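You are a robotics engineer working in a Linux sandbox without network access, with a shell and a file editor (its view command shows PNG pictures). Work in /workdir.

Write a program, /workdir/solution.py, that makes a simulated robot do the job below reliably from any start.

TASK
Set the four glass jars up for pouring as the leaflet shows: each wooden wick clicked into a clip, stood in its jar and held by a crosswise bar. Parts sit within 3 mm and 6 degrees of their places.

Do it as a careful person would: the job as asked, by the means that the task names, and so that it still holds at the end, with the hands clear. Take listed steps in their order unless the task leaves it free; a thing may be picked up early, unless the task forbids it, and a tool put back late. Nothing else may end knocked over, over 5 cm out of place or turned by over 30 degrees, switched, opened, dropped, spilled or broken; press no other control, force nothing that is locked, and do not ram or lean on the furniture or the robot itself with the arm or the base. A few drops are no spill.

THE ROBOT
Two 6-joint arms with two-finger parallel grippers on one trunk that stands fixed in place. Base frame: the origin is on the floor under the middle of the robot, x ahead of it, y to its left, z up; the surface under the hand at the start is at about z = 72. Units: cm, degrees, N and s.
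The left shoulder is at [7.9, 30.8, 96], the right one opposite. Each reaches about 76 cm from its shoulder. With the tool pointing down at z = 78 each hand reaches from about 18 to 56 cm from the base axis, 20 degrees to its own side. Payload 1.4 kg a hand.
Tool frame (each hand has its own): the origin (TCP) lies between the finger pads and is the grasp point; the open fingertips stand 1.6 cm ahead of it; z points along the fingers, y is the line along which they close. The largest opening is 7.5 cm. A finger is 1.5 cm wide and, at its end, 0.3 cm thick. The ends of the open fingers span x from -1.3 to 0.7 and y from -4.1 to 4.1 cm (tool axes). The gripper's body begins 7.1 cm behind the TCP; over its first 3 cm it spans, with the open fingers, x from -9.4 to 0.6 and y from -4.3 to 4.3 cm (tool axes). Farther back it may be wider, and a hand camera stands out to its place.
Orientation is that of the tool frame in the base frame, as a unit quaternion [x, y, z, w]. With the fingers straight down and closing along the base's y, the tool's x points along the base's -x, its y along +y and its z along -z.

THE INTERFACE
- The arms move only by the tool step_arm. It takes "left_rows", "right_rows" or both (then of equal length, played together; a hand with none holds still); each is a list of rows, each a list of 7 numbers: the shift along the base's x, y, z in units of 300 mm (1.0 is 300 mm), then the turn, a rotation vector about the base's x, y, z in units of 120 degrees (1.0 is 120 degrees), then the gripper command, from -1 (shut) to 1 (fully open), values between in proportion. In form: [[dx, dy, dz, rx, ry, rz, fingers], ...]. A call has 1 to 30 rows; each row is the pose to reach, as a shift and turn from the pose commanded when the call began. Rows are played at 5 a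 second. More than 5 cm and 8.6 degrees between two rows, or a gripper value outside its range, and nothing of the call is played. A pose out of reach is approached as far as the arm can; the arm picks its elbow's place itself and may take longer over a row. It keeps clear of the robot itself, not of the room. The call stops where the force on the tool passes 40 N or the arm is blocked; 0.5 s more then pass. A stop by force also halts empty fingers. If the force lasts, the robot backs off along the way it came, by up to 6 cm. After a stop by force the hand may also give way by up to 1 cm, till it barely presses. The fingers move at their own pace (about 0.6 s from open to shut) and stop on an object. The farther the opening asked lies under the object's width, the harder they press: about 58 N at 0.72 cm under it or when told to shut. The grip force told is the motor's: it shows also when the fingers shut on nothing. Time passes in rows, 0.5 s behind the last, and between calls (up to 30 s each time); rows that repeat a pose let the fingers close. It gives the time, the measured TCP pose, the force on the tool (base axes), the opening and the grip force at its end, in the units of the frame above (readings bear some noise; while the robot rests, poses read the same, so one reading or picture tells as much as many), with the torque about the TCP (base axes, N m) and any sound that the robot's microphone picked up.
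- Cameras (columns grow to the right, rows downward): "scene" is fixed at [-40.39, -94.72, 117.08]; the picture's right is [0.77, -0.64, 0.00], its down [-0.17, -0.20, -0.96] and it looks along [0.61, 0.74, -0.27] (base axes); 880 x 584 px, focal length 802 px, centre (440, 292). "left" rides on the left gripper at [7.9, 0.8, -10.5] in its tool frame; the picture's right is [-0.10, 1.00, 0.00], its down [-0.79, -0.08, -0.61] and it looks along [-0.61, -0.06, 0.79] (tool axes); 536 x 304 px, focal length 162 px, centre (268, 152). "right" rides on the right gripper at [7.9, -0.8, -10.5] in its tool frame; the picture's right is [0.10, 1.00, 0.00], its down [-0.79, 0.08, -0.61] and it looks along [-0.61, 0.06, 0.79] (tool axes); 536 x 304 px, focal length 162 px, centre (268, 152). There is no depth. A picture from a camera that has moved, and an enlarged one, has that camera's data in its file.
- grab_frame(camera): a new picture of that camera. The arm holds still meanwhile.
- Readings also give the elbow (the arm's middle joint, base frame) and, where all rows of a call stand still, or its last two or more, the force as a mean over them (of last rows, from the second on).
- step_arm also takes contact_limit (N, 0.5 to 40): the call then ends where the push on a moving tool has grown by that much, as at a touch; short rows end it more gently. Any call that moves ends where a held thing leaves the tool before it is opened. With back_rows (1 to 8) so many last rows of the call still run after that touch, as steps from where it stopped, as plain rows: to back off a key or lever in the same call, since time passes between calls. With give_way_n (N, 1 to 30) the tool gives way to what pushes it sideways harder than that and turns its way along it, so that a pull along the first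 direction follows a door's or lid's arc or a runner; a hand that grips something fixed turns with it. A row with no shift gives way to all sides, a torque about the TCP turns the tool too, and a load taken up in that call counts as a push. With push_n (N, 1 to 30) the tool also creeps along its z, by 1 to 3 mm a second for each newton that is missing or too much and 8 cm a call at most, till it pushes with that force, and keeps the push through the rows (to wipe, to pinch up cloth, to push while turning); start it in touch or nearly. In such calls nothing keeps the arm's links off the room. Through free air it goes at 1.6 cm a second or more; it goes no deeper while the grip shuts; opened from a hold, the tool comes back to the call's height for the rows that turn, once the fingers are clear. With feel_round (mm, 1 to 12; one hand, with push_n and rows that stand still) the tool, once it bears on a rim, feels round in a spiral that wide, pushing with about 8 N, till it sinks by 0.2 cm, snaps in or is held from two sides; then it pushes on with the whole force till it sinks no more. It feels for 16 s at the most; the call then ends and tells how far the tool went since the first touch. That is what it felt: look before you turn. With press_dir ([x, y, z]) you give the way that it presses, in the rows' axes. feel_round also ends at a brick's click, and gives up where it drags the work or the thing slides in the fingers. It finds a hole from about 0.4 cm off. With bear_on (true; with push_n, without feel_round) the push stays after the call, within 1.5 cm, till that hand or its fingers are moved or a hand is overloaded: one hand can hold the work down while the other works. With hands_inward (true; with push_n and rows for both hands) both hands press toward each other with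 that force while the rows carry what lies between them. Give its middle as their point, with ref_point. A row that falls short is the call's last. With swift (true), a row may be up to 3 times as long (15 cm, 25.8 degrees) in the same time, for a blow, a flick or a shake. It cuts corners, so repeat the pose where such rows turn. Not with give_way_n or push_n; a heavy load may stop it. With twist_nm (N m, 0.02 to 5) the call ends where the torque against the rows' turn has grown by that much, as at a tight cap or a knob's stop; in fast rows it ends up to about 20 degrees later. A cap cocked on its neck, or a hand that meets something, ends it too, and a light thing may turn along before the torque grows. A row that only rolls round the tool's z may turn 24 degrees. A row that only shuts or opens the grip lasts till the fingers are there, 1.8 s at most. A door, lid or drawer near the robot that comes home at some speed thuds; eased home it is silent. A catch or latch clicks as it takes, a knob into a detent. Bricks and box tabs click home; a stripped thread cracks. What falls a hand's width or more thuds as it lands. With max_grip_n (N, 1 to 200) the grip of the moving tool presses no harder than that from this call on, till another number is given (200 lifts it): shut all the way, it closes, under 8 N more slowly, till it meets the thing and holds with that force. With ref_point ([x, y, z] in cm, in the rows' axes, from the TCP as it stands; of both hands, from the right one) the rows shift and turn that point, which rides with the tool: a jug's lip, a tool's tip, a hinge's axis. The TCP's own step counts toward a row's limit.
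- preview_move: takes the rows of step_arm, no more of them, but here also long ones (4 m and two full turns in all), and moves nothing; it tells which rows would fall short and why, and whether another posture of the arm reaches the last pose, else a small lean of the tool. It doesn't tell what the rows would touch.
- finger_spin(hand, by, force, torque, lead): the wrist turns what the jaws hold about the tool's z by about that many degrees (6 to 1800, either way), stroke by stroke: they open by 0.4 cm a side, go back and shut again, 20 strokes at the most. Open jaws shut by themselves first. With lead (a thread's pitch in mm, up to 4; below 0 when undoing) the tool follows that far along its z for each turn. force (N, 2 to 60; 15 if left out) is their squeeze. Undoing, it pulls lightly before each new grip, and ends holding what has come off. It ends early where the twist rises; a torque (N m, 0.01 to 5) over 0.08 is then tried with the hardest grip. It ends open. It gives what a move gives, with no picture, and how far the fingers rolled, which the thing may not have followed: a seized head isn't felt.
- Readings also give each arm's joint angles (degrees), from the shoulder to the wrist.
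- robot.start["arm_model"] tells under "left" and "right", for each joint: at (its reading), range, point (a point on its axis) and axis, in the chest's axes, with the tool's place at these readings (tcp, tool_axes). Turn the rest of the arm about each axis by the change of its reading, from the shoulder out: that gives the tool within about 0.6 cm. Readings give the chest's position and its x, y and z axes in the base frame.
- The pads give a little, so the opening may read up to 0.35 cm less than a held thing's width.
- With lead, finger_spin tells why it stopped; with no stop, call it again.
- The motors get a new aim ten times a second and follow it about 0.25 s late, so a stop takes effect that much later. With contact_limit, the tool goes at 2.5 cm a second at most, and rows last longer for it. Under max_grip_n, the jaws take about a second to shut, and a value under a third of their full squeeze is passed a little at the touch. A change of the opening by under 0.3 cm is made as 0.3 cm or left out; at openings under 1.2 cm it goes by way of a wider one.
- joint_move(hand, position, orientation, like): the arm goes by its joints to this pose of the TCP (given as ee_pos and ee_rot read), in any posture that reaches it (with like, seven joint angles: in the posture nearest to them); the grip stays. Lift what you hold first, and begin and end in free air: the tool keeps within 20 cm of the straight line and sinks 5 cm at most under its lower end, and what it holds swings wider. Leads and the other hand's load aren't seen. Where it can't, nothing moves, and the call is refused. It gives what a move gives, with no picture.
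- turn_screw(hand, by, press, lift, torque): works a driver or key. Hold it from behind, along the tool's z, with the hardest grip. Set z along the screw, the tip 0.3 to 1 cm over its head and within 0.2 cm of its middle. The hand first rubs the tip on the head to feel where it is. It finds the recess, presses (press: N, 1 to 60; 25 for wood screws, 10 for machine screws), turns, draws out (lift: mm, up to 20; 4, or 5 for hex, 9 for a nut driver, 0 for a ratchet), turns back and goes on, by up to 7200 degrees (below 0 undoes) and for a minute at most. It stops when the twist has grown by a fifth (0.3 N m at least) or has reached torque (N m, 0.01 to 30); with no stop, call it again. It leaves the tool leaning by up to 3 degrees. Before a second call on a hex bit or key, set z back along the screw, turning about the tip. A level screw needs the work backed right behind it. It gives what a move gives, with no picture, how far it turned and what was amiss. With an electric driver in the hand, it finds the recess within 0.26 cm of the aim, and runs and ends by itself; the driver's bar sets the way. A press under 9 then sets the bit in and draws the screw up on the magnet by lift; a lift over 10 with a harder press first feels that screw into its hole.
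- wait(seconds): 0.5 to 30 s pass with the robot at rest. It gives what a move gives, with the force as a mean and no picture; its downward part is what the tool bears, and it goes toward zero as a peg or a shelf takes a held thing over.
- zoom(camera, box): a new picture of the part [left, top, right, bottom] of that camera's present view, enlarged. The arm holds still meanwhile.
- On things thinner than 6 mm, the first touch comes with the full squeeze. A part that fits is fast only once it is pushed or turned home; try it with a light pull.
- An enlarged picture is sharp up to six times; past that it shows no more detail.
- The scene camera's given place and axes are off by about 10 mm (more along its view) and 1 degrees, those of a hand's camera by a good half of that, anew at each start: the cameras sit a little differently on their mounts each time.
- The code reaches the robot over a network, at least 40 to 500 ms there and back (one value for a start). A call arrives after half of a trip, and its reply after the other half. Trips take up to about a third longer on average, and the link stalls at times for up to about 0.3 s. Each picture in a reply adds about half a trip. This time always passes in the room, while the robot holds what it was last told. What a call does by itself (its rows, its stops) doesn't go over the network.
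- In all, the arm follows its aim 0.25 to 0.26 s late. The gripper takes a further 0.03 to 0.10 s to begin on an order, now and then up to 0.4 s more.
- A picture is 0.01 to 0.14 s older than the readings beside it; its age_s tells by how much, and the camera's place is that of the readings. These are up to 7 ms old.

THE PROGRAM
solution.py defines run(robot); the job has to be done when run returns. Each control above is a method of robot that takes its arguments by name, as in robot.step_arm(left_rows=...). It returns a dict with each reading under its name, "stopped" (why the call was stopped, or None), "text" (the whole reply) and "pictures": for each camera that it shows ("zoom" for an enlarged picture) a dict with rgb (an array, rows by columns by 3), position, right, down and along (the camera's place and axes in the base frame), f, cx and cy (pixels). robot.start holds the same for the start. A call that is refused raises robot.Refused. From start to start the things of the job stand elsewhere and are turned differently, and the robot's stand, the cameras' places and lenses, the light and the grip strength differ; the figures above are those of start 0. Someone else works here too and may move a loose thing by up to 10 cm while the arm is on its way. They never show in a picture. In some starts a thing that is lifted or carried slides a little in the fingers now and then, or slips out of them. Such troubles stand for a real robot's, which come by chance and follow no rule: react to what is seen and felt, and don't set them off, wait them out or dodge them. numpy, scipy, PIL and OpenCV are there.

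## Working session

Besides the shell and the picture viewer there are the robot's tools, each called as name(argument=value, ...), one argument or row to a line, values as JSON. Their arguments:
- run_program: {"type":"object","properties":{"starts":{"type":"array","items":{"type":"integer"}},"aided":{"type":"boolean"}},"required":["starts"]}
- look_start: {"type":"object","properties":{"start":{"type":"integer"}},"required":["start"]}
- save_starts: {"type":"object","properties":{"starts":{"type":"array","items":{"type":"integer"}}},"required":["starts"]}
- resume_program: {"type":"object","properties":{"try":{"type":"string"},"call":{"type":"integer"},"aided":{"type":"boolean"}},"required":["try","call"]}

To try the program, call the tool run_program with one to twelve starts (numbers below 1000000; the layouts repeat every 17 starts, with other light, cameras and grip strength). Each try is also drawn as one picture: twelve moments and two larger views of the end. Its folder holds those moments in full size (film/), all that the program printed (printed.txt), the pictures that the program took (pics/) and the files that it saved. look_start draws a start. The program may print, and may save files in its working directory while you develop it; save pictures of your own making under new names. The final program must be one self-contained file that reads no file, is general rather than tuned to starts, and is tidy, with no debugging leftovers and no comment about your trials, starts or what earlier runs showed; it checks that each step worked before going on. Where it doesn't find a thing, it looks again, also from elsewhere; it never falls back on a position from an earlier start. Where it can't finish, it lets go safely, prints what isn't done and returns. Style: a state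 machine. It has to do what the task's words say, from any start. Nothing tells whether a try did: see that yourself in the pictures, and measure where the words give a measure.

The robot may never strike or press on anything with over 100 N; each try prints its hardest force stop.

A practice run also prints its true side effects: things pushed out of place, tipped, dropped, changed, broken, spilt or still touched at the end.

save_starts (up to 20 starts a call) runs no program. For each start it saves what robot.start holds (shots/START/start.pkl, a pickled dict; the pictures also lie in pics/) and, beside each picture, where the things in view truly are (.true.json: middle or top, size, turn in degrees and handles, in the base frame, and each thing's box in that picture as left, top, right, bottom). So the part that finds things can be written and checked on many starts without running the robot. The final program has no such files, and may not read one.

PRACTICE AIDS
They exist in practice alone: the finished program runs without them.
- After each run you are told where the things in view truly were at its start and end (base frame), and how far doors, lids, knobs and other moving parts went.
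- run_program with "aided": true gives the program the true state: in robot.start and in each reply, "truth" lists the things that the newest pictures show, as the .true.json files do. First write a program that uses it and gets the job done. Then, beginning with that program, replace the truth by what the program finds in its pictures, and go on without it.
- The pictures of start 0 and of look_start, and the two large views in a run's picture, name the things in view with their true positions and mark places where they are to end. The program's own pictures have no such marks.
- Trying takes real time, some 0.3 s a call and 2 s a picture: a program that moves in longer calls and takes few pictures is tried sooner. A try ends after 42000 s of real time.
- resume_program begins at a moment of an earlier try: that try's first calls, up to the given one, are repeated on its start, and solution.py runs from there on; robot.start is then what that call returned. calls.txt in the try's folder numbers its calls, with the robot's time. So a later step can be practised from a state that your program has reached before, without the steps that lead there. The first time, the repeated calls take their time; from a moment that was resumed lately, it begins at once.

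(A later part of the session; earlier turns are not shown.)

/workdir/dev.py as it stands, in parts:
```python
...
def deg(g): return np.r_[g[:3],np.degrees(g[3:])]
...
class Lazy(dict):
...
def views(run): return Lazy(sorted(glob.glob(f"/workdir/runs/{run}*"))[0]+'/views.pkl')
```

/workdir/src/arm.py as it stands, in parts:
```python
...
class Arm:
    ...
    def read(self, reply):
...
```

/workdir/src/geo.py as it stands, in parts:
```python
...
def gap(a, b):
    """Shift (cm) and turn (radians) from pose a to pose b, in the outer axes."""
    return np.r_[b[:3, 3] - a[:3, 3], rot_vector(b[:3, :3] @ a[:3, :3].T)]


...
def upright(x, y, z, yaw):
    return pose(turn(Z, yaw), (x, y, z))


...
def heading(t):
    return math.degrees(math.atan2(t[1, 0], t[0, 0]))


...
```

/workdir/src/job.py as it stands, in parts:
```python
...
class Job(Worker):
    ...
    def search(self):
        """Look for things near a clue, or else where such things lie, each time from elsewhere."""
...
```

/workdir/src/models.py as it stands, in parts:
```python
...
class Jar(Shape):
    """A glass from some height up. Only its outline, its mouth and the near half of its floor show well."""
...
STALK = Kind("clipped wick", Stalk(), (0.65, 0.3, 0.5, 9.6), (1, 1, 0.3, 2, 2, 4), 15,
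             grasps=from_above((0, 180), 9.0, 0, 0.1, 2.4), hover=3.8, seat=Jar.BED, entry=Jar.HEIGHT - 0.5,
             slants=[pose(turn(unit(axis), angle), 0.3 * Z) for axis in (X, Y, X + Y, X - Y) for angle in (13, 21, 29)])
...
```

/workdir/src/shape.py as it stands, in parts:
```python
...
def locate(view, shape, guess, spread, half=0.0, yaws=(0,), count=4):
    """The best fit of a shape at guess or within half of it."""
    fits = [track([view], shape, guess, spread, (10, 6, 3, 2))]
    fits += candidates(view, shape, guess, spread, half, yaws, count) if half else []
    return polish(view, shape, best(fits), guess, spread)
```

```bash
cd /workdir && cat src/scene.py && cat dm.py && sed -n 1,30p an_tip.py
```

```text
@dataclass(eq=False)
class Thing:
    kind: Kind
    place: np.ndarray
    pocket: int = None                          # the pocket at which it has been put
    done: bool = False                          # it was seen to sit there as it should
    tried: list = field(default_factory=list)   # the grasps with which something went wrong

    @property
    def corners(self):
        return apply(self.place, self.kind.shape.corners)

    @property
    def middle(self):
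        return apply(self.place, self.kind.bulk[3] / 2 * Z)

    @property
    def fallen(self):
        return tilt(self.place) > 45

    def hover(self, grasp):
        """The pose of the tool from which it comes down to a grasp."""
        way = Z if self.fallen else self.place[:3, 2]
        return pose(None, way * self.kind.hover) @ self.place @ grasp.tool


def distances(points, place, bulk):
    """How far points lie from a box with rounded upright edges."""
    length, width, rounding, height = bulk
    local = apply(inverse(place), points)
    beside = np.linalg.norm(np.maximum(np.abs(local[..., :2]) - (length, width), 0), axis=-1) - rounding
    return np.hypot(np.maximum(beside, 0), np.maximum(np.abs(local[..., 2] - height / 2) - height / 2, 0))


def hull_points(kind):
    """Points all round a thing, in its own frame."""
    length, width, rounding, height = kind.bulk
    ring = circle(0, 0, 0, 1, 12)[0]
    ring = ring * rounding + np.clip(ring * 1.5, -1, 1) * (length, width, 0)
    return np.vstack([ring + z * Z for z in np.linspace(0, height, 2 + int(height / 2.5))])


class Scene:
    """What is known of the things on the table."""
    TRUNK = shift(0, 0, 60), (17.8, 60, 0, 27.5)

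    def __init__(self):
        self.kit, self.jig = None, None
        self.things, self.lost = [], []
        self.stands = []    # where jars stood on the tray
        self.blocked = []   # spots at which nothing could be set down
        self.voids = []     # points at which a close look did not bear a thing out

    def missing(self, kind):
        """How many things of a kind are not known to lie anywhere."""
        if kind is STALK:
            return min(self.missing(WICK), self.missing(CLIP))
        return 4 - sum(thing.kind is kind or thing.kind is STALK and kind in (WICK, CLIP) for thing in self.things)

    def enter(self, kind, place):
        """A thing is seen at this pose. Gives it as it is known, or None if another thing takes up that room."""
        new = Thing(kind, place)
        for thing in self.things + self.lost:
            if distances(new.middle, thing.place, thing.kind.bulk) < 0.5:
                if thing.kind is kind:
                    new = thing
                    break
                if thing in self.things and (thing.kind is not JAR or thing.pocket is None):
                    return None
        if not new.done:
            new.place, new.pocket = place, self.pocket_at(place[:3, 3])
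        if new not in self.things:
            self.things.append(new)
        self.lost = [thing for thing in self.lost if thing is not new]
        return new

    def loose(self, kind):
        return [thing for thing in self.things if thing.kind is kind and not thing.done]

    def at_pocket(self, kind, pocket):
        return next((thing for thing in self.things if thing.kind is kind and thing.pocket == pocket), None)

    def inserts(self, pocket):
        """The wick and the bar that have been put at a pocket."""
        return [thing for thing in self.things if thing.pocket == pocket and thing.kind in (STALK, BAR)]

    def seated(self, kind, pocket):
        return any(thing.kind is kind and thing.pocket == pocket and thing.done for thing in self.things)

    def ready_clips(self):
        return [clip for clip in self.loose(CLIP) if tilt(clip.place) < 4 and len(clip.tried) < 2]

    def racked(self, thing):
        return thing.kind is WICK and distances(apply(thing.place, Z), self.kit.place, KIT.bulk) == 0

    def seat(self, kind, pocket):
        """Where a thing belongs in a pocket: crosswise to the jig."""
        return self.jig.place @ upright(Jig.POCKETS[pocket], 0, Jig.FLOOR + kind.seat, 90)

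    def pocket_at(self, point):
        """The pocket that a point lies over, or None."""
        return next((k for k in range(4) if apart(self.seat(JAR, k), pose(None, point)) < Jar.RADIUS), None)

    def floor(self, kind, point):
        """The height at which a thing stands at a point."""
        pocket = self.pocket_at(point)
        if pocket is not None:
            return self.seat(STALK if kind is CLIP else kind, pocket)[2, 3]
        return TABLE + Jig.TOP if self.beside_jig(point) == 0 else self.ground(point)

    def homes(self, kind):
        """The places off the table where a thing that is missed may yet stand."""
        if kind is WICK:
            return [self.kit.place @ shift(0, y, MAT) for y in Kit.SLOTS]
        return [self.seat(kind, k) for k in range(4) if kind is not CLIP and not self.at_pocket(kind, k)]

    def inset(self, points):
        """How far inside the mat's rim points lie."""
        x, y, _ = apply(inverse(self.kit.place), points).T
        return np.minimum(np.minimum(x - Kit.NEAR, Kit.FAR - x), Kit.SIDE - np.abs(y))

    def ground(self, points):
        return TABLE + MAT * (self.inset(points) > 0)

    def beside_jig(self, point):
        """How far a point lies beside the jig."""
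        return float(distances(np.r_[point[:2], TABLE], self.jig.place, JIG.bulk))

    def toward_tray(self, points):
        """How far points lie inside the tray's end of the table."""
        return apply(inverse(self.kit.place), points)[..., 1] - 48

    def bases(self, point):
        """The jig and the mat, the nearer one first."""
        return (self.kit, self.jig) if -self.inset(point) < self.beside_jig(point) else (self.jig, self.kit)

    def move_base(self, base, place):
        """The jig or the mat has been moved, with all that stands on it."""
        change = place @ inverse(base.place)
        for thing in self.things:
            if thing.pocket is not None if base is self.jig else self.inset(thing.middle) > 0:
                thing.place = change @ thing.place
        base.place = place

    def clearance(self, points, skip=()):
        """How near points come to what stands on the table, to the leaflet behind the rack or to the robot's trunk."""
        boxes = [(thing.place, thing.kind.bulk) for thing in self.things + [self.kit, self.jig] if thing not in skip]
        boxes += [(self.kit.place @ pose(turn(Y, 15), (6, 9, 0)), (2, 24, 0, 34)), self.TRUNK]
        return min(distances(points, place, bulk).min() for place, bulk in boxes)


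class Planner:
    """Weighs the ways to take and to put a thing: which hand, turned how, leaning how far."""
    RELAY = 3.0

    def __init__(self, scene, hands):
        self.scene, self.hands = scene, hands

    def effort(self, hand, place, opening, rise, skip):
        """The cost of working at this pose of the tool and coming down to it by rise."""
        points = apply(place, hand_points(opening))
        if hand.stretch(place) > 54 or np.min(points[:, 2] - self.scene.ground(points)) < 0:
            return math.inf
        room = min(self.scene.clearance(points + z * Z, skip) for z in (0, rise / 2, rise))
        if room < 0.15:
            return math.inf
        blind = max(Scene.TRUNK[1][0] - (place @ hand.mount)[0, 3], 0)
        cost = hand.strain(raised(place, rise)) + 2 * max(1.2 - room, 0) ** 2 + 0.3 * blind
        return cost if math.isinf(cost) else (cost + hand.strain(place)) / 2

    def grasps(self, hand, thing):
        """(cost, grasp) for each way to take a thing."""
        kind, options = thing.kind, []
        for grasp in kind.grasps:
            place = thing.place @ grasp.tool
            limit = 50 if kind is JAR and not thing.fallen else 125
            if thing.fallen == grasp.makeshift and place[2, 2] < -0.5 and hand.aside(place) < limit:
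                options.append((grasp.cost + self.effort(hand, place, grasp.opening, kind.hover, [thing]), grasp))
        return sorted((option for option in options if option[0] < math.inf), key=lambda option: option[0])

    @staticmethod
    def releases(kind, grasp, target):
        """The poses in which a thing can be let go so that it takes up the same room."""
        return [target @ pose(turn(Z, yaw)) @ grasp.release for yaw in ((0, 180) if grasp.lays else kind.turns)]

    def putting(self, hand, kind, grasp, target, rise, skip):
        """(cost, target as turned) for the best way to put a thing there."""
        options = [(math.inf, target)]
        for place in self.releases(kind, grasp, target):
            aside = hand.aside(place @ grasp.tool)
            if aside < (70 if kind is JAR and not grasp.makeshift else 125):
                effort = self.effort(hand, place @ grasp.tool, grasp.width + 1, rise, skip)
                options.append((effort + (aside / 200) ** 2, place))
        return min(options, key=lambda option: option[0])

    def seating(self, hand, thing, grasp, pocket):
        """(cost, seat as turned) for putting a thing in its place at a pocket."""
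        kind = STALK if thing.kind is WICK else thing.kind
        if kind is CLIP or grasp.makeshift:
            return math.inf, None
        skip = [thing] + [other for other in self.scene.things if other.pocket == pocket]
        return self.putting(hand, kind, grasp, self.scene.seat(kind, pocket), kind.approach, skip)

    def clicking(self, hand, wick, grasp, clips):
        """(cost, pose of the clip as turned, clip) for the best clip to click a wick into."""
        options = [(math.inf, None, None)]
        for clip in clips:
            cost, place = self.putting(hand, WICK, grasp, clip.place, 3.0, [wick, clip])
            cost += len(clip.tried) + hand.aside(place @ grasp.tool) / 120 + apart(place, self.scene.jig.place) / 20
            options.append((cost, place, clip))
        return min(options, key=lambda option: option[0])

    @lru_cache(maxsize=None)
    def righting(self, hand, kind, grasp):
        """The cost of setting a fallen thing up again by this grasp, where there is room."""
        places = [upright(36, 0.45 * hand.shoulder[1], TABLE + MAT, yaw) for yaw in self.yaws(kind, grasp)]
        skip = self.scene.things + [self.scene.kit, self.scene.jig]
        cost = min(self.putting(hand, kind, grasp, place, 2.5, skip)[0] for place in places)
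        return cost + 2 * self.RELAY * grasp.lays

    def fetching(self, things, pocket):
        """(cost, hand, thing, grasp) for the best way to get one of the things on its way to a pocket."""
        choice = (math.inf, None, None, None)
        for thing in things:
            extra = len(thing.tried) + apart(thing.place, self.scene.seat(JAR, pocket)) / 25
            for hand in self.hands:
                for cost, grasp in self.grasps(hand, thing):
                    cost += extra + 2 * thing.tried.count(grasp)
                    if cost < choice[0] and thing.fallen:
                        cost += self.righting(hand, thing.kind, grasp)
                    elif cost < choice[0] and thing.kind is WICK:
                        cost += self.clicking(hand, thing, grasp, self.scene.ready_clips())[0]
                    if cost < choice[0]:
                        cost += min(self.seating(hand, thing, grasp, pocket)[0], self.RELAY)
                    if cost < choice[0]:
                        choice = (cost, hand, thing, grasp)
        return choice

    @staticmethod
    def yaws(kind, grasp):
        """The ways in which a spot may be turned."""
        return (0,) if kind is JAR and not grasp.lays else range(0, 180, 30)

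    def spots(self, thing, grasp):
        """(cost, pose) of free and level places for a thing: on the mat, on the table to its left, or on the tray."""
        scene, kind, least = self.scene, thing.kind, 1.1 if thing.kind in (BAR, JAR) else 0.9
        outline = np.unique((apply(grasp.rest, [*hull_points(kind), np.zeros(3)]) * (1, 1, 0)).round(2), axis=0)
        places = [(2.0 * grasp.makeshift, place) for place in scene.stands if kind is JAR and not grasp.lays]
        for x, y in np.mgrid[Kit.NEAR:-4:1.5, -8:47:1.5].reshape(2, -1).T:
            for local in (upright(x, y, 0, yaw) for yaw in self.yaws(kind, grasp)):
                points = apply(scene.kit.place @ local, outline)
                inset, front = scene.inset(points), apply(local, outline)[:, 0].min()
                on_mat = inset.min() > (1.8 if kind is CLIP else 0.5)
                on_table = inset.max() < -0.9 and front > Kit.NEAR - 1.5 and scene.toward_tray(points).max() < 0
                if on_mat or on_table and kind is not CLIP:
                    places.append((0.3 * on_table, raised(scene.kit.place @ local, MAT * on_mat)))
        for cost, place in places:
            room = scene.clearance(apply(place, outline), [thing])
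            if room > least:
                failures = sum(apart(place, other) < 3.5 for other in scene.blocked)
                yield cost + 0.5 * max(least + 1.6 - room, 0) + 3 * failures, place

    def onward(self, hand, thing, pocket):
        """The cost of a hand's next step with a thing that has been set down."""
        if thing.kind is CLIP:
            return min(self.clicking(hand, None, grasp, [thing])[0] + grasp.cost for grasp in WICK.grasps[1:5])
        options = self.grasps(hand, thing)
        if thing.fallen:
            return min([cost + self.righting(hand, thing.kind, grasp) for cost, grasp in options] + [50])
        return min([cost + min(self.seating(hand, thing, grasp, pocket)[0], 8) for cost, grasp in options[:3]] + [50])

    def relaying(self, hand, thing, grasp, pocket):
        """(cost, pose) for the best place to set a thing down so that its next step is easy."""
        kind = thing.kind
        goal = self.scene.kit.place if kind is CLIP else self.scene.seat(JAR, pocket)
        nearest = min(self.hands, key=lambda other: np.linalg.norm(goal[:3, 3] - other.shoulder))
        other = next(other for other in self.hands if other is not hand)
        taker = hand if grasp.lays else nearest if kind is CLIP or grasp.makeshift else other
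        takes = [grasp.rest @ way.tool for way in (WICK if kind is CLIP else kind).grasps
                 if way.makeshift == grasp.lays and not way.lays and way.cost < 0.3]

        def guess(spot):
            put = min(hand.stretch(place @ grasp.tool) for place in self.releases(kind, grasp, spot[1]))
            take = min(taker.stretch(spot[1] @ take) for take in takes if take[2, 2] < 0)
            return spot[0] + (max(put - 47, 0) ** 2 + max(take - 47, 0) ** 2) / 10

        choice = (math.inf, None)
        for rank, (cost, spot) in enumerate(sorted(self.spots(thing, grasp), key=guess)):
            if rank > 15 and choice[0] < self.RELAY or rank > 150 and choice[0] < 50:
                break
            effort, place = self.putting(hand, kind, grasp, spot, 2.5, [thing])
            if cost + effort < choice[0]:
                cost += effort + self.onward(taker, Thing(kind, spot @ grasp.rest), pocket)
                choice = min(choice, (cost, place), key=lambda option: option[0])
        return choice
import sys,glob,cv2,numpy as np
# dm.py run first last [cols] : montage of debug pictures
d=glob.glob(f'/workdir/runs/{sys.argv[1]}*')[0]; ns=[]
for a in sys.argv[2].split(','):
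    p=[int(x) for x in a.split('-')]; ns+=list(range(p[0],p[-1]+1))
cols=int(sys.argv[3]) if len(sys.argv)>3 else 3
ims=[cv2.imread(f'{d}/d{n:03d}.jpg') for n in ns]; ims=[cv2.resize(i,(536,304)) for i in ims if i is not None]
while len(ims)%cols: ims.append(np.zeros_like(ims[0]))
cv2.imwrite('/workdir/v/m.jpg',np.vstack([np.hstack(ims[i:i+cols]) for i in range(0,len(ims),cols)]),[1,90])
from dev import *
def tip(view,carried,offs):
    zs=np.arange(4.0,-2.6,-0.03)
    edge = Wick.HALF * np.sign(apply(inverse(carried), view.eye[:3, 3])[0])
    grid = np.stack(np.broadcast_arrays(edge, np.array(offs+[-0.07, 0, 0.07]), zs[:, None]), -1)
    pixels = view.project(apply(carried, grid))
    behind, middle = (part.max(1) for part in np.split(view.warmth(pixels), [len(offs)], 1))
    wood = np.median(middle[:60])
    votes = np.sign(middle - (behind + wood) / 2 + 0.08) * (view.shows(pixels).all(1) & (behind < wood - 0.25))
    end = 1 + np.cumsum(votes).argmax()
    ok=votes[:end][-15:].sum() > 12 and votes[end:][:15].sum() < -12
    return round(float(zs[min(end,len(zs)-1)]),2) if ok else None
n=0;lost=0
for r in sorted(glob.glob('runs/03[3-8]_*')):
    if not os.path.exists(r+'/views.pkl'): continue
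    ns=[int(l[1:].split()[0]) for l in open(r+'/dbg.txt') if '] tip ' in l]
    if not ns: continue
    V=Lazy(r+'/views.pkl')
    for k in ns:
        for kk in (k,k-1):
            if kk in V:
                v,name,items=V[kk]
                if name=='tip': break
        else: continue
        P=items[0][-1] if isinstance(items[0],tuple) else items[0]
        a,b=tip(v,P,[-.3,.3]),tip(v,P,[-.7,-.3,.3,.7])
        n+=1
        if (a is not None and abs(a)>.45) or (b is not None and abs(b)>.45): print(r,kk,a,b)
        lost+=(a is not None and b is None)
print(n,lost)
```

```bash
cd /workdir && grep -n "class Bar" -A42 src/models.py; grep -n "class Wick" -A20 src/models.py; grep -n "class Clip" -A36 src/models.py; grep -n "class Stalk" -A28 src/models.py; grep -n "^BAR\|^STALK\|^JAR\|^CLIP\|^WICK" -A5 src/models.py; cat dev.py
```

```text
132:class Bar(Shape):
133-    """A slab with a slot, on two feet; its length runs along x."""
134-    SLAB, TOP = 0.7, 1.6
135-
136-    def __init__(self):
137-        super().__init__(0.25, 0.1, (0, 0, self.TOP))
138-        self.loop(rectangle(-3.8, 3.8, -1.1, 1.1, self.TOP))
139-        self.loop(rectangle(-0.783, 0.783, -0.129, 0.129, self.TOP), 0.13)
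140-        self.loop(rectangle(-1.12, 1.12, -0.5, 0.5, self.SLAB))
141-        self.block(cuboid(-3.8, 3.8, -1.1, 1.1, self.SLAB, self.TOP))
142-        foot = [(3.8, self.TOP), (3.8, 0), (2.99, 0), (2.72, 0.35), (2.72, self.SLAB)]
143-        for y in (-1.1, 1.1):
144-            self.edge((-2.72, y, self.SLAB), (2.72, y, self.SLAB))
145-        for side in (-1, 1):
146-            faces = [np.array([(side * x, y, z) for x, z in foot]) for y in (-1.1, 1.1)]
147-            self.block(np.vstack(faces))
148-            for face in faces:
149-                for a, b in zip(face, face[1:]):
150-                    self.edge(a, b)
151-            for i in (1, 2):
152-                self.edge(faces[0][i], faces[1][i])
153-
154-
155-class Threaded(Stalk):
156-    """A clipped wick under the bar that holds it."""
157-
158-    def __init__(self):
159-        super().__init__()
160-        rim = Jar.HEIGHT - Jar.BED
161-        self.block(cuboid(-3.8, 3.8, -1.1, 1.1, rim, rim + Bar.TOP - Bar.SLAB))
162-
163-
164-class Fingers(Shape):
165-    """The fingers' outlines as their own camera sees them, in the tool frame less an origin."""
166-
167-    def __init__(self, width, origin):
168-        super().__init__(0.12)
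169-        outer = [(0.65, 0.22, 1.46), (0.65, 0.29, 1.16), (0.65, 0.70, -1.19), (0.65, 2.44, -5.34)]
170-        inner = [(-0.57, 0, 1.46), (-1.33, 0, 0.66), (-1.73, 0, 0.16), (-2.42, 0, -0.84), (-4.0, 0, -3.34)]
171-        tip = [(0.65, 0.03, 1.59), (0.65, 0.15, 1.59)]
172-        for side in (-1, 1):
173-            for line, step in ((outer, None), (inner, None), (tip, 0.02)):
174-                points = np.array([(x, side * (y + width / 2), z) for x, y, z in line]) - origin
87:class Wick(Shape):
88-    """The wooden strip from some height up; it stands upright with its width along x."""
89-    LENGTH, HALF, THIN = 9.5, 0.65, 0.06
90-
91-    def __init__(self, low=0.0):
92-        super().__init__(0.2, 0.05, (0, 0, (low + self.LENGTH) / 2))
93-        corners = rectangle(-self.HALF, self.HALF, -self.THIN, self.THIN, low)
94-        for x, y, z in corners:
95-            self.edge((x, y, z), (x, y, self.LENGTH), 0.25)
96-        self.loop(rectangle(-self.HALF, self.HALF, -self.THIN, self.THIN, self.LENGTH), 0.12)
97-        if not low:
98-            self.loop(corners, 0.12)
99-        self.block(cuboid(-self.HALF, self.HALF, -self.THIN, self.THIN, low, self.LENGTH))
100-
101-
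102-class Clip(Shape):
103-    """A plate with two fins that flare at the top; the slit runs along x."""
104-    BASE, REST = 0.1, 0.2
105-
106-    def __init__(self):
107-        super().__init__(0.15, 0.06, (0, 0, 0.3))
102:class Clip(Shape):
103-    """A plate with two fins that flare at the top; the slit runs along x."""
104-    BASE, REST = 0.1, 0.2
105-
106-    def __init__(self):
107-        super().__init__(0.15, 0.06, (0, 0, 0.3))
108-        self.loop(rectangle(-1.1, 1.1, -0.9, 0.9, self.BASE), 0.1)
109-        self.block(cuboid(-1.1, 1.1, -0.9, 0.9, 0, self.BASE))
110-        section = [(0.064, 0), (0.064, 0.626), (0.29, 1.225), (0.427, 1.217), (0.192, 0.796), (0.192, 0)]
111-        for side in (-1, 1):
112-            ends = [np.array([(x, side * y, self.BASE + z) for y, z in section]) for x in (-0.758, 0.758)]
113-            self.block(np.vstack([end[[0, 1, 4, 5]] for end in ends]))
114-            self.block(np.vstack([end[1:5] for end in ends]))
115-            for a, b in zip(*ends):
116-                self.edge(a, b)
117-            for end in ends:
118-                self.loop(end)
119-
120-
121-class Stalk(Clip):
122-    """A wick that is clicked into its clip."""
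123-    HEIGHT = Clip.BASE + Wick.LENGTH
124-
125-    def __init__(self):
126-        super().__init__()
127-        wick = Wick(0.7)
128-        self.add(wick.points + self.BASE * Z, wick.tangents)
129-        self.block(cuboid(-Wick.HALF, Wick.HALF, -Wick.THIN, Wick.THIN, self.BASE, self.HEIGHT))
130-
131-
132-class Bar(Shape):
133-    """A slab with a slot, on two feet; its length runs along x."""
134-    SLAB, TOP = 0.7, 1.6
135-
136-    def __init__(self):
137-        super().__init__(0.25, 0.1, (0, 0, self.TOP))
138-        self.loop(rectangle(-3.8, 3.8, -1.1, 1.1, self.TOP))
121:class Stalk(Clip):
122-    """A wick that is clicked into its clip."""
123-    HEIGHT = Clip.BASE + Wick.LENGTH
124-
125-    def __init__(self):
126-        super().__init__()
127-        wick = Wick(0.7)
128-        self.add(wick.points + self.BASE * Z, wick.tangents)
129-        self.block(cuboid(-Wick.HALF, Wick.HALF, -Wick.THIN, Wick.THIN, self.BASE, self.HEIGHT))
130-
131-
132-class Bar(Shape):
133-    """A slab with a slot, on two feet; its length runs along x."""
134-    SLAB, TOP = 0.7, 1.6
135-
136-    def __init__(self):
137-        super().__init__(0.25, 0.1, (0, 0, self.TOP))
138-        self.loop(rectangle(-3.8, 3.8, -1.1, 1.1, self.TOP))
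139-        self.loop(rectangle(-0.783, 0.783, -0.129, 0.129, self.TOP), 0.13)
140-        self.loop(rectangle(-1.12, 1.12, -0.5, 0.5, self.SLAB))
141-        self.block(cuboid(-3.8, 3.8, -1.1, 1.1, self.SLAB, self.TOP))
142-        foot = [(3.8, self.TOP), (3.8, 0), (2.99, 0), (2.72, 0.35), (2.72, self.SLAB)]
143-        for y in (-1.1, 1.1):
144-            self.edge((-2.72, y, self.SLAB), (2.72, y, self.SLAB))
145-        for side in (-1, 1):
146-            faces = [np.array([(side * x, y, z) for x, z in foot]) for y in (-1.1, 1.1)]
147-            self.block(np.vstack(faces))
148-            for face in faces:
149-                for a, b in zip(face, face[1:]):
279:JAR = Kind("jar", Jar(), (0, 0, 2.8, 6.8), (1, 1, 0.7, 2.5, 2.5, 0.01), 15, range(0, 360, 20),
280-           grasps=[*from_above(range(0, 360, 20), 4.6, 0, 5.6, 7.3), *jar_rolls()],
281-           force=30, hover=5.4, lift=3.6, entry=1.7,
282-           slants=[pose(turn(turn(Z, yaw) @ X, angle), Z / 2) for yaw in (0, 60, 120) for angle in (8, 20)],
283-           falls=[pose(turn(X, 88), (0, 3.4, 3.0))])
284:WICK = Kind("wick", Wick(), (0.65, 0, 0.5, 9.5), (0.3, 0.3, 0.2, 2, 2, 3), 10,
285-            grasps=from_above((0, 180), 8.9, 0, 0.1, 2.4), hover=3.8)
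286:CLIP = Kind("clip", Clip(), (1.1, 0.9, 0, 1.3), (1, 1, 0.4, 5, 5, 5), 15,
287-            grasps=from_above((0, 180), 1.3, 0.9, 0.8, 2.6) + from_above((90, 270), 1.3, 0.9, 1.5, 3.2),
288-            force=20, hover=3.0, slants=[pose(turn(axis, 25)) for axis in (X, Y)])
289:STALK = Kind("clipped wick", Stalk(), (0.65, 0.3, 0.5, 9.6), (1, 1, 0.3, 2, 2, 4), 15,
290-             grasps=from_above((0, 180), 9.0, 0, 0.1, 2.4), hover=3.8, seat=Jar.BED, entry=Jar.HEIGHT - 0.5,
291-             slants=[pose(turn(unit(axis), angle), 0.3 * Z) for axis in (X, Y, X + Y, X - Y) for angle in (13, 21, 29)])
292:BAR = Kind("bar", Bar(), (3.8, 1.1, 0, 1.6), (1, 1, 0.5, 5, 5, 4), 6,
293-           grasps=[*from_above((0, 180), 1.25, 0.9, 2.2, 3.7), *from_above((0, 180), 1.7, 0.9, 2.2, 3.4, 1.0),
294-                   *bar_rolls()],
295-           force=30, hover=4.6, seat=Jar.HEIGHT - Bar.SLAB, entry=3.45,
296-           slants=[pose(turn(X, 22)), pose(turn(Y, 7))],
297-           falls=[pose(turn(X, 90), (0, 0.8, 1.1)), pose(turn(X, 180), (0, 0, Bar.TOP))])
import pickle,json,glob,os,sys
def load(*parts):
    for p in parts: exec(compile(open(f'/workdir/src/{p}.py').read(),p,'exec'),globals())
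load('geo','arm','view','shape')
np.set_printoptions(precision=2,suppress=True,linewidth=200)
def pic(path):
    p=json.load(open(path+'.json')); p['rgb']=cv2.imread(path+'.png')[:,:,::-1].copy(); return p
def draw(view,shape,place,im=None,k=2,col=(0,255,0)):
    if im is None: im=cv2.resize(view.rgb[:,:,::-1],None,fx=k,fy=k,interpolation=cv2.INTER_CUBIC)
    _,px,_=traces(view,shape,place)
    for u in px: cv2.circle(im,tuple(int(round(x*16)) for x in (u+.5)*k-.5),14,col,-1,cv2.LINE_AA,4)
    return im
def tile(ims,cols,name='m'):
    h=max(i.shape[0] for i in ims);w=max(i.shape[1] for i in ims)
    ims=[np.pad(i,((0,h-i.shape[0]),(0,w-i.shape[1]),(0,0))) for i in ims]
    while len(ims)%cols: ims.append(np.zeros_like(ims[0]))
    cv2.imwrite(f'/workdir/v/{name}.jpg',np.vstack([np.hstack(ims[i:i+cols]) for i in range(0,len(ims),cols)]),[1,92])
def deg(g): return np.r_[g[:3],np.degrees(g[3:])]
def shapefit(make,p0,items,spread=(2,2,2,5,5,5),rounds=5,reach=3,sp=None):
    """items: list of [views,place]; joint fit of shape parameters and places"""
    from scipy.optimize import least_squares
    p=np.array(p0,float)
    for it in range(rounds):
        sh=make(p); obs=[]
        for i,(views,pl) in enumerate(items):
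            pl=items[i][1]=track(views,sh,pl,spread,(reach,2)).place
            for v in views:
                pts,px,n=traces(v,sh,pl)
                idx=np.array([np.abs(sh.points-q).sum(1).argmin() for q in pts])
                off,st=edges_near(v,px,n,reach,0.8)
                w=(st/(st+.03))**2*np.exp(-.5*(off/(reach*.5))**2); b=w.argmax(1); a=np.arange(len(b))
                obs.append((i,v,idx,px+n*off[a,b][:,None],n,np.sqrt(w[a,b])))
        def res(x):
            s=make(x[:len(p)]).points
            if len(s)!=len(sh.points): raise Exception('count')
            return np.concatenate([np.sum((v.project(apply(moved(items[i][1],x[len(p)+6*i:][:6]),s[idx]))-u)*n,1)*w for i,v,idx,u,n,w in obs]+[(x[:len(p)]-p0)*(sp if sp is not None else 3)]+[x[len(p):]*.5])
        o=least_squares(res,np.r_[p,np.zeros(6*len(items))],loss='soft_l1',f_scale=.4,max_nfev=8)
        p=o.x[:len(p)]
        for i in range(len(items)): items[i][1]=moved(items[i][1],o.x[len(p)+6*i:][:6])
    print('rms',np.std(o.fun).round(2),'p',np.round(p,3).tolist())
    return p
load('models','hand','scene','sight')
def note(*a): pass
def show(*a,**k): pass
def unpack(d):
    v=View(dict(rgb=d['rgb'],right=X,down=Y,along=Z,position=(0,0,0),f=d['f'],cx=d['centre'][0]+.5,cy=d['centre'][1]+.5)); v.eye=d['eye'].copy(); v.hidden=d['hidden'].copy(); return v
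def bgr(v,mask=True,k=1):
    im=v.rgb[:,:,::-1].copy()
    if mask: cv2.drawContours(im,cv2.findContours(v.hidden,cv2.RETR_LIST,cv2.CHAIN_APPROX_NONE)[0],-1,(255,0,255),1)
    return im if k==1 else cv2.resize(im,None,fx=k,fy=k,interpolation=cv2.INTER_CUBIC)
class Lazy(dict):
        s.path=path
        with open(path,'rb') as f:
            while True:
                at=f.tell()
                try: n=pickle.load(f)[0]
                except EOFError: break
                dict.__setitem__(s,n,at)
    def __getitem__(s,n):
        with open(s.path,'rb') as f:
            f.seek(dict.__getitem__(s,n)); n,name,d,items=pickle.load(f)
        d['rgb']=cv2.imdecode(d['rgb'],1); d['hidden']=cv2.imdecode(d['hidden'],0); return unpack(d),name,items
def views(run): return Lazy(sorted(glob.glob(f"/workdir/runs/{run}*"))[0]+'/views.pkl')
```

```bash
cd /workdir && python an_bar.py
```

```text
278
after descent mean [-0.07  0.02] sd [0.1  0.11] before [-0.01  0.  ] [0.06 0.07]
disp mean [-0.04  0.  ] sd [0.09 0.06] pre [0.05 0.  ] [0.05 0.05]
left 208 [-0.09  0.04] [0.08 0.09] [-0.04  0.01] [0.09 0.05]
right 70 [-0.01 -0.05] [0.12 0.12] [-0.05 -0.02] [0.09 0.08]
x -9 -0.4 3 -0.14 0.18
x -0.4 -0.3 9 -0.12 0.13
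x -0.3 -0.2 51 -0.1 0.11
x -0.2 -0.1 85 -0.04 0.08
x -0.1 0 102 -0.02 0.06
x 0 0.1 24 -0.01 0.08
x 0.1 0.2 2 0.03 0.02
x 0.2 0.3 1 0.12 0.0
x 0.3 9 1 -0.04 0.0
y -0.4 -0.3 2 -0.12 0.03
y -0.3 -0.2 9 -0.05 0.13
y -0.2 -0.1 26 -0.04 0.07
y -0.1 0 69 -0.01 0.03
y 0 0.1 114 0.01 0.04
y 0.1 0.2 48 0.04 0.05
y 0.2 0.3 9 0.09 0.06
y 0.3 9 1 0.1 0.0
034_start52 [266 c534 left 0 pre [0.11 0.06] [-0.12  0.16  0.35] steers [ 0.22 -0.31] [-0.02 -0.13] [-0.07  0.1 ] [0.01 0.1 ] [0.   0.09] | d 2 post [0.08 0.13] [-0.17  0.25  0.39]
034_start61 [329 c676 right 2 pre [0.07 0.  ] [0.07 0.   0.  ] steers [-0.01 -0.08] [-0.01 -0.23] [ 0.06 -0.13] [-0.1  -0.02] [0.11 0.18] [-0.06 -0.  ] | d 1 post [0.07 0.  ] [0.07 0.   0.  ]
034_start61 [350 c727 right 3 pre [ 0.12 -0.04] [ 0.12 -0.04  0.  ] steers [-0.31  0.15] [0.06 0.01] [-0.09 -0.15] [-0.04 -0.08] [ 0.05 -0.01] | d 2 post [ 0.12 -0.04] [ 0.12 -0.04  0.  ]
034_start62 [314 c633 right 3 pre [0.05 0.06] [0.05 0.06 0.  ] steers [-0.07  0.02] [-0.08 -0.06] [0.16 0.17] [0.03 0.04] | d 1 post [0.25 0.19] [0.25 0.19 0.  ]
036_start75 [283 c561 left 0 pre [0.04 0.05] [-0.12  0.12  0.27] steers [0.2  0.07] [-0.01  0.08] [-0.22  0.08] [0.07 0.03] | d 2 post [-0.29  0.07] [-0.5   0.17  0.37]
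036_start75 [337 c674 left 0 pre [0.02 0.03] [0.02 0.03 0.  ] steers [0.08 0.13] [ 0.05 -0.09] [-0.14  0.06] [0.11 0.02] | d 2 post [-0.17  0.15] [-0.17  0.15  0.  ]
036_start76 [277 c575 left 0 pre [0.04 0.02] [0.04 0.02 0.  ] steers [-0.05 -0.13] [-0.04 -0.03] [-0.24  0.11] [0.02 0.07] | d 2 post [-0.25  0.05] [-0.25  0.05  0.  ]
036_start78 [302 c599 left 1 pre [0.07 0.05] [0.07 0.05 0.  ] steers [ 0.12 -0.26] [ 0.03 -0.  ] [0.   0.16] [0.04 0.13] | d 2 post [-0.14  0.19] [-0.14  0.19  0.  ]
036_start78 [370 c741 right 2 pre [0.13 0.  ] [ 0.13 -0.    0.  ] steers [ 0.02 -0.02] [ 0.01 -0.13] [-0.01 -0.03] | d 1 post [-0.1  -0.22] [-0.1  -0.22 -0.  ]
036_start80 [263 c511 left 1 pre [0.13 0.02] [0.13 0.02 0.  ] steers [-0.09 -0.06] [-0.13 -0.  ] [ 0.05 -0.  ] | d 1 post [-0.18 -0.  ] [-0.23  0.01  0.06]
037_start81 [317 c644 left 1 pre [0.07 0.03] [0.07 0.03 0.  ] steers [ 0.04 -0.07] [-0.17  0.12] [0.1  0.01] | d 1 post [ 0.07 -0.02] [ 0.07 -0.02  0.  ]
037_start81 [385 c780 right 2 pre [-0.1   0.02] [-0.1   0.02  0.  ] steers [-0.38  0.01] [ 0.11 -0.09] [-0.37 -0.31] [-0.13 -0.07] [-0.04  0.02] | d 2 post [-0.33 -0.07] [-0.33 -0.07  0.  ]
037_start84 [347 c722 right 3 pre [-0.07 -0.03] [-0.07 -0.03  0.  ] steers [-0.07 -0.15] [0.1  0.03] [-0.04 -0.15] [-0.07  0.1 ] | d 2 post [-0.15 -0.06] [-0.22 -0.09  0.09]
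037_start87 [314 c640 right 2 pre [0.1  0.01] [0.1  0.01 0.  ] steers [-0.09 -0.13] [ 0.   -0.06] [ 0.15 -0.02] [-0.03 -0.1 ] | d 2 post [-0.08 -0.09] [-0.08 -0.09  0.  ]
037_start98 [359 c753 left 2 pre [0.07 0.14] [0.07 0.14 0.  ] steers [-0.07 -0.29] [-0.05  0.02] [0.06 0.2 ] [0.08 0.16] [0.06 0.05] | d 2 post [0.05 0.06] [0.05 0.06 0.  ]
038_start97 [289 c616 left 1 pre [ 0.04 -0.03] [ 0.04 -0.03  0.  ] steers [-0.24 -0.03] [ 0.01 -0.05] [-0.14 -0.04] [ 0.04 -0.04] | d 2 post [-0.14 -0.  ] [-0.27  0.01  0.07]
039_start103 [340 c711 right 3 pre [ 0.1  -0.09] [ 0.1  -0.09  0.  ] steers [-0.02  0.28] [ 0.1 -0.1] [ 0.03 -0.41] [ 0.09 -0.11] [0.   0.02] | d 2 post [ 0.04 -0.25] [ 0.04 -0.25  0.  ]
040_start109 [309 c633 left 2 pre [ 0.09 -0.03] [ 0.09 -0.03  0.  ] steers [0.01 0.26] [0.06 0.03] [-0.16  0.26] [0.01 0.02] | d 2 post [-0.23  0.08] [-0.23  0.08  0.  ]
040_start110 [273 c527 left 0 pre [0.14 0.07] [-0.01  0.12  0.25] steers [-0.03 -0.09] [-0.3  -0.02] [ 0.04 -0.05] | d 1 post [-0.25  0.04] [-0.43  0.11  0.37]
040_start113 [315 c633 right 3 pre [0.13 0.06] [0.13 0.06 0.  ] steers [-0.11 -0.07] [ 0.03 -0.21] [ 0.13 -0.09] [-0.11  0.03] | d 1 post [-0.14 -0.21] [-0.14 -0.21  0.  ]
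040_start114 [305 c636 left 1 pre [ 0.05 -0.03] [-0.04 -0.03  0.18] steers [-0.05  0.02] [-0.1  -0.08] [-0.02 -0.08] | d 1 post [-0.2  -0.03] [-0.33 -0.03  0.22]
040_start114 [403 c812 left 2 pre [ 0.1  -0.02] [ 0.   -0.03  0.19] steers [-0.04 -0.03] [-0.18 -0.03] [-0.04  0.01] | d 1 post [-0.15 -0.04] [-0.44  0.    0.24]
040_start114 [453 c914 left 2 pre [ 0.06 -0.04] [ 0.06 -0.04  0.  ] steers [-0.15 -0.01] [-0.06 -0.03] [-0.16 -0.03] [ 0.02 -0.06] | d 2 post [-0.12 -0.02] [-0.3 -0.   0.1]
040_start115 [278 c576 left 0 pre [ 0.12 -0.01] [ 0.12 -0.01  0.  ] steers [-0.09 -0.18] [-0.06 -0.03] [-0.1   0.03] | d 2 post [ 0.1  -0.04] [ 0.1  -0.04  0.  ]
040_start115 [308 c639 left 1 pre [0.09 0.03] [0.09 0.03 0.  ] steers [-0.06  0.15] [0.06 0.06] [-0.03  0.26] [0.04 0.09] | d 2 post [-0.11  0.21] [-0.11  0.21  0.  ]
040_start116 [294 c602 left 1 pre [0.03 0.07] [0.03 0.07 0.  ] steers [-0.4   0.08] [ 0.06 -0.1 ] [-0.    0.01] | d 2 post [0.02 0.03] [0.02 0.03 0.  ]
---
0 121 disp [-0.01 -0.  ] [0.04 0.04] fail 2 E [-0.03  0.  ] [0.05 0.05]
1 130 disp [-0.07  0.01] [0.11 0.07] fail 16 E [-0.1   0.04] [0.11 0.12]
2 22 disp [-0.06 -0.  ] [0.12 0.09] fail 7 E [-0.09 -0.01] [0.13 0.19]
3 4 disp [0.02 0.07] [0.09 0.06] fail 0 E [-0.02 -0.02] [0.1  0.16]
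left joint miss [-0.01 -0.05  0.01 -0.09  0.   -0.01] [0.09 0.17 0.26 0.24 0.14 0.15] cm [0.04 0.   0.04] [0.08 0.08 0.09] rest [-0.13  0.04] [0.06 0.08]
right joint miss [ 0.01 -0.24 -0.03 -0.16 -0.01  0.  ] [0.07 0.3  0.46 0.3  0.16 0.13] cm [0.1  0.1  0.23] [0.13 0.11 0.28] rest [-0.11 -0.14] [0.08 0.06]
seated [-0.01  0.    0.39  0.02  0.08 -0.  ] [0.07 0.07 0.14 0.23 0.42 0.18]
```

```bash
cd /workdir && cat > an_home.py <<'E'
import glob,re,numpy as np
def arrs(l): return [np.array([float(x) for x in a.split()]) for a in re.findall(r'\[([^\[\]c]*)\]',l)]
sc=[];chk=[]
for d in sorted(glob.glob('runs/03[3-9]_*')+glob.glob('runs/04*')):
    try: L=open(d+'/dbg.txt').read().split('\n')
    except: continue
    st=None
    for l in L:
        m=re.search(r'== (\w+)',l)
        if m: st=m[1]
        if '] find clipped wick' in l:
            s=float(l.split('wick')[1].split()[0]); at=arrs(l)[-1]
            if st=='search': sc.append((s,d[5:],l.split(']')[0],at.round(1)))
            elif at[2]>73.1: chk.append((s,st,d[5:],l.split(']')[0]))
for s in sorted(sc,key=lambda s:-s[0])[:40]: print(*s)
print(len(sc), np.percentile([s[0] for s in sc],[5,50,90,95]))
print(len(chk),np.percentile([s[0] for s in chk],[0,1,5,25,50]))
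for s in sorted(chk)[:15]: print(*s)
E
python an_home.py
```

```text
0.64 040_start114 [350 c708 [ 41.5  30.6  73.6  -0.    0.7 -16.7]
0.6 040_start114 [333 c693 [ 41.5  30.6  73.6   0.1   0.4 -16.8]
0.55 040_start110 [304 c592 [44.6 26.8 73.6  0.2  0.2  8.8]
3 [0.555 0.6   0.632 0.636]
1337 [0.42 0.45 0.49 0.56 0.61]
0.42 review 040_start119 [374 c747
0.43 inspect 033_start53 [370 c753
0.43 inspect 034_start61 [342 c713
0.43 inspect 040_start119 [362 c729
0.43 review 033_start53 [418 c848
0.44 inspect 033_start53 [328 c669
0.44 inspect 040_start114 [298 c622
0.44 review 034_start61 [373 c773
0.45 inspect 034_start61 [362 c756
0.45 inspect 037_start87 [325 c663
0.45 review 033_start53 [413 c840
0.45 review 033_start53 [423 c855
0.45 review 034_start61 [378 c780
0.45 review 037_start86 [379 c776
0.45 review 040_start116 [394 c808
```

```bash
cd /workdir && cat > an_home2.py <<'E'
from dev import *
import re
from multiprocessing import Pool
def job(r):
    out=[]
    if not os.path.exists(r+'/views.pkl'): return out
    V=Lazy(r+'/views.pkl'); st=None; yaw=0; last=None
    for l in open(r+'/dbg.txt'):
        m=re.search(r'== (\w+)',l)
        if m: st=m[1]
        n=int(l[1:].split()[0]) if l.startswith('[') else 0
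        if '] anchor' in l and ' jig ' in l: last=n
        if '] find jar' in l and st=='inspect' and n in V:
            J=V[last][2][0][1]; yaw=heading(J)+90
            for k in (n,last):
                v,name,items=V[k]; P=V[n][2][0][1]
                g=upright(*P[:2,3],P[2,3]+Jar.BED,yaw)
                fit=locate(v,STALK.shape,g,STALK.spread,1.2,(-5,0,5))
                out.append((round(fit.score,2),r[5:],k,deg(gap(g,fit.place)).round(1)))
    return out
if __name__=='__main__':
    with Pool(4) as p: res=sum(p.map(job,sorted(glob.glob('runs/04*')+glob.glob('runs/039*'))),[])
    s=np.array([x[0] for x in res]); print(len(s),np.percentile(s,[5,50,90,99,100]))
    for x in sorted(res,key=lambda x:-x[0])[:12]: print(*x)
E
nproc; time python an_home2.py
```

```text
2
180 [0.2  0.28 0.42 0.58 0.71]
0.71 040_start111 127 [ 0.2  0.   0.  -0.2 -0.2 -0.5]
0.67 040_start111 125 [ 0.3 -0.2 -0.   0.  -0.3 -1.4]
0.55 040_start110 285 [-0.2  0.2  0.2  0.5  1.1  0.6]
0.53 040_start110 287 [-0.2  0.   0.2  0.1  0.4  0.3]
0.52 039_start103 357 [ 0.1 -0.3  0.1 -1.7 -0.1  0.5]
0.52 039_start103 355 [ 0.2 -0.4  0.1 -0.8  0.   1.6]
0.52 040_start115 324 [-0.1  0.2  0.1  0.   0.2 -0.2]
0.52 040_start115 322 [-0.   0.5  0.1 -0.1  0.   0.6]
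0.46 040_start113 329 [-0.1 -0.2  0.1 -0.3  0.2 -1.2]
0.45 040_start116 308 [-0.   0.1  0.1  0.1  0.3  5.2]
0.44 039_start106 49 [-1.6 -1.4  0.  -0.9 -0.7  7.9]
0.44 040_start109 324 [-0.1  0.   0.1  0.2 -0.1 -0.2]
real	0m18.894s
user	0m31.044s
sys	0m1.803s
```

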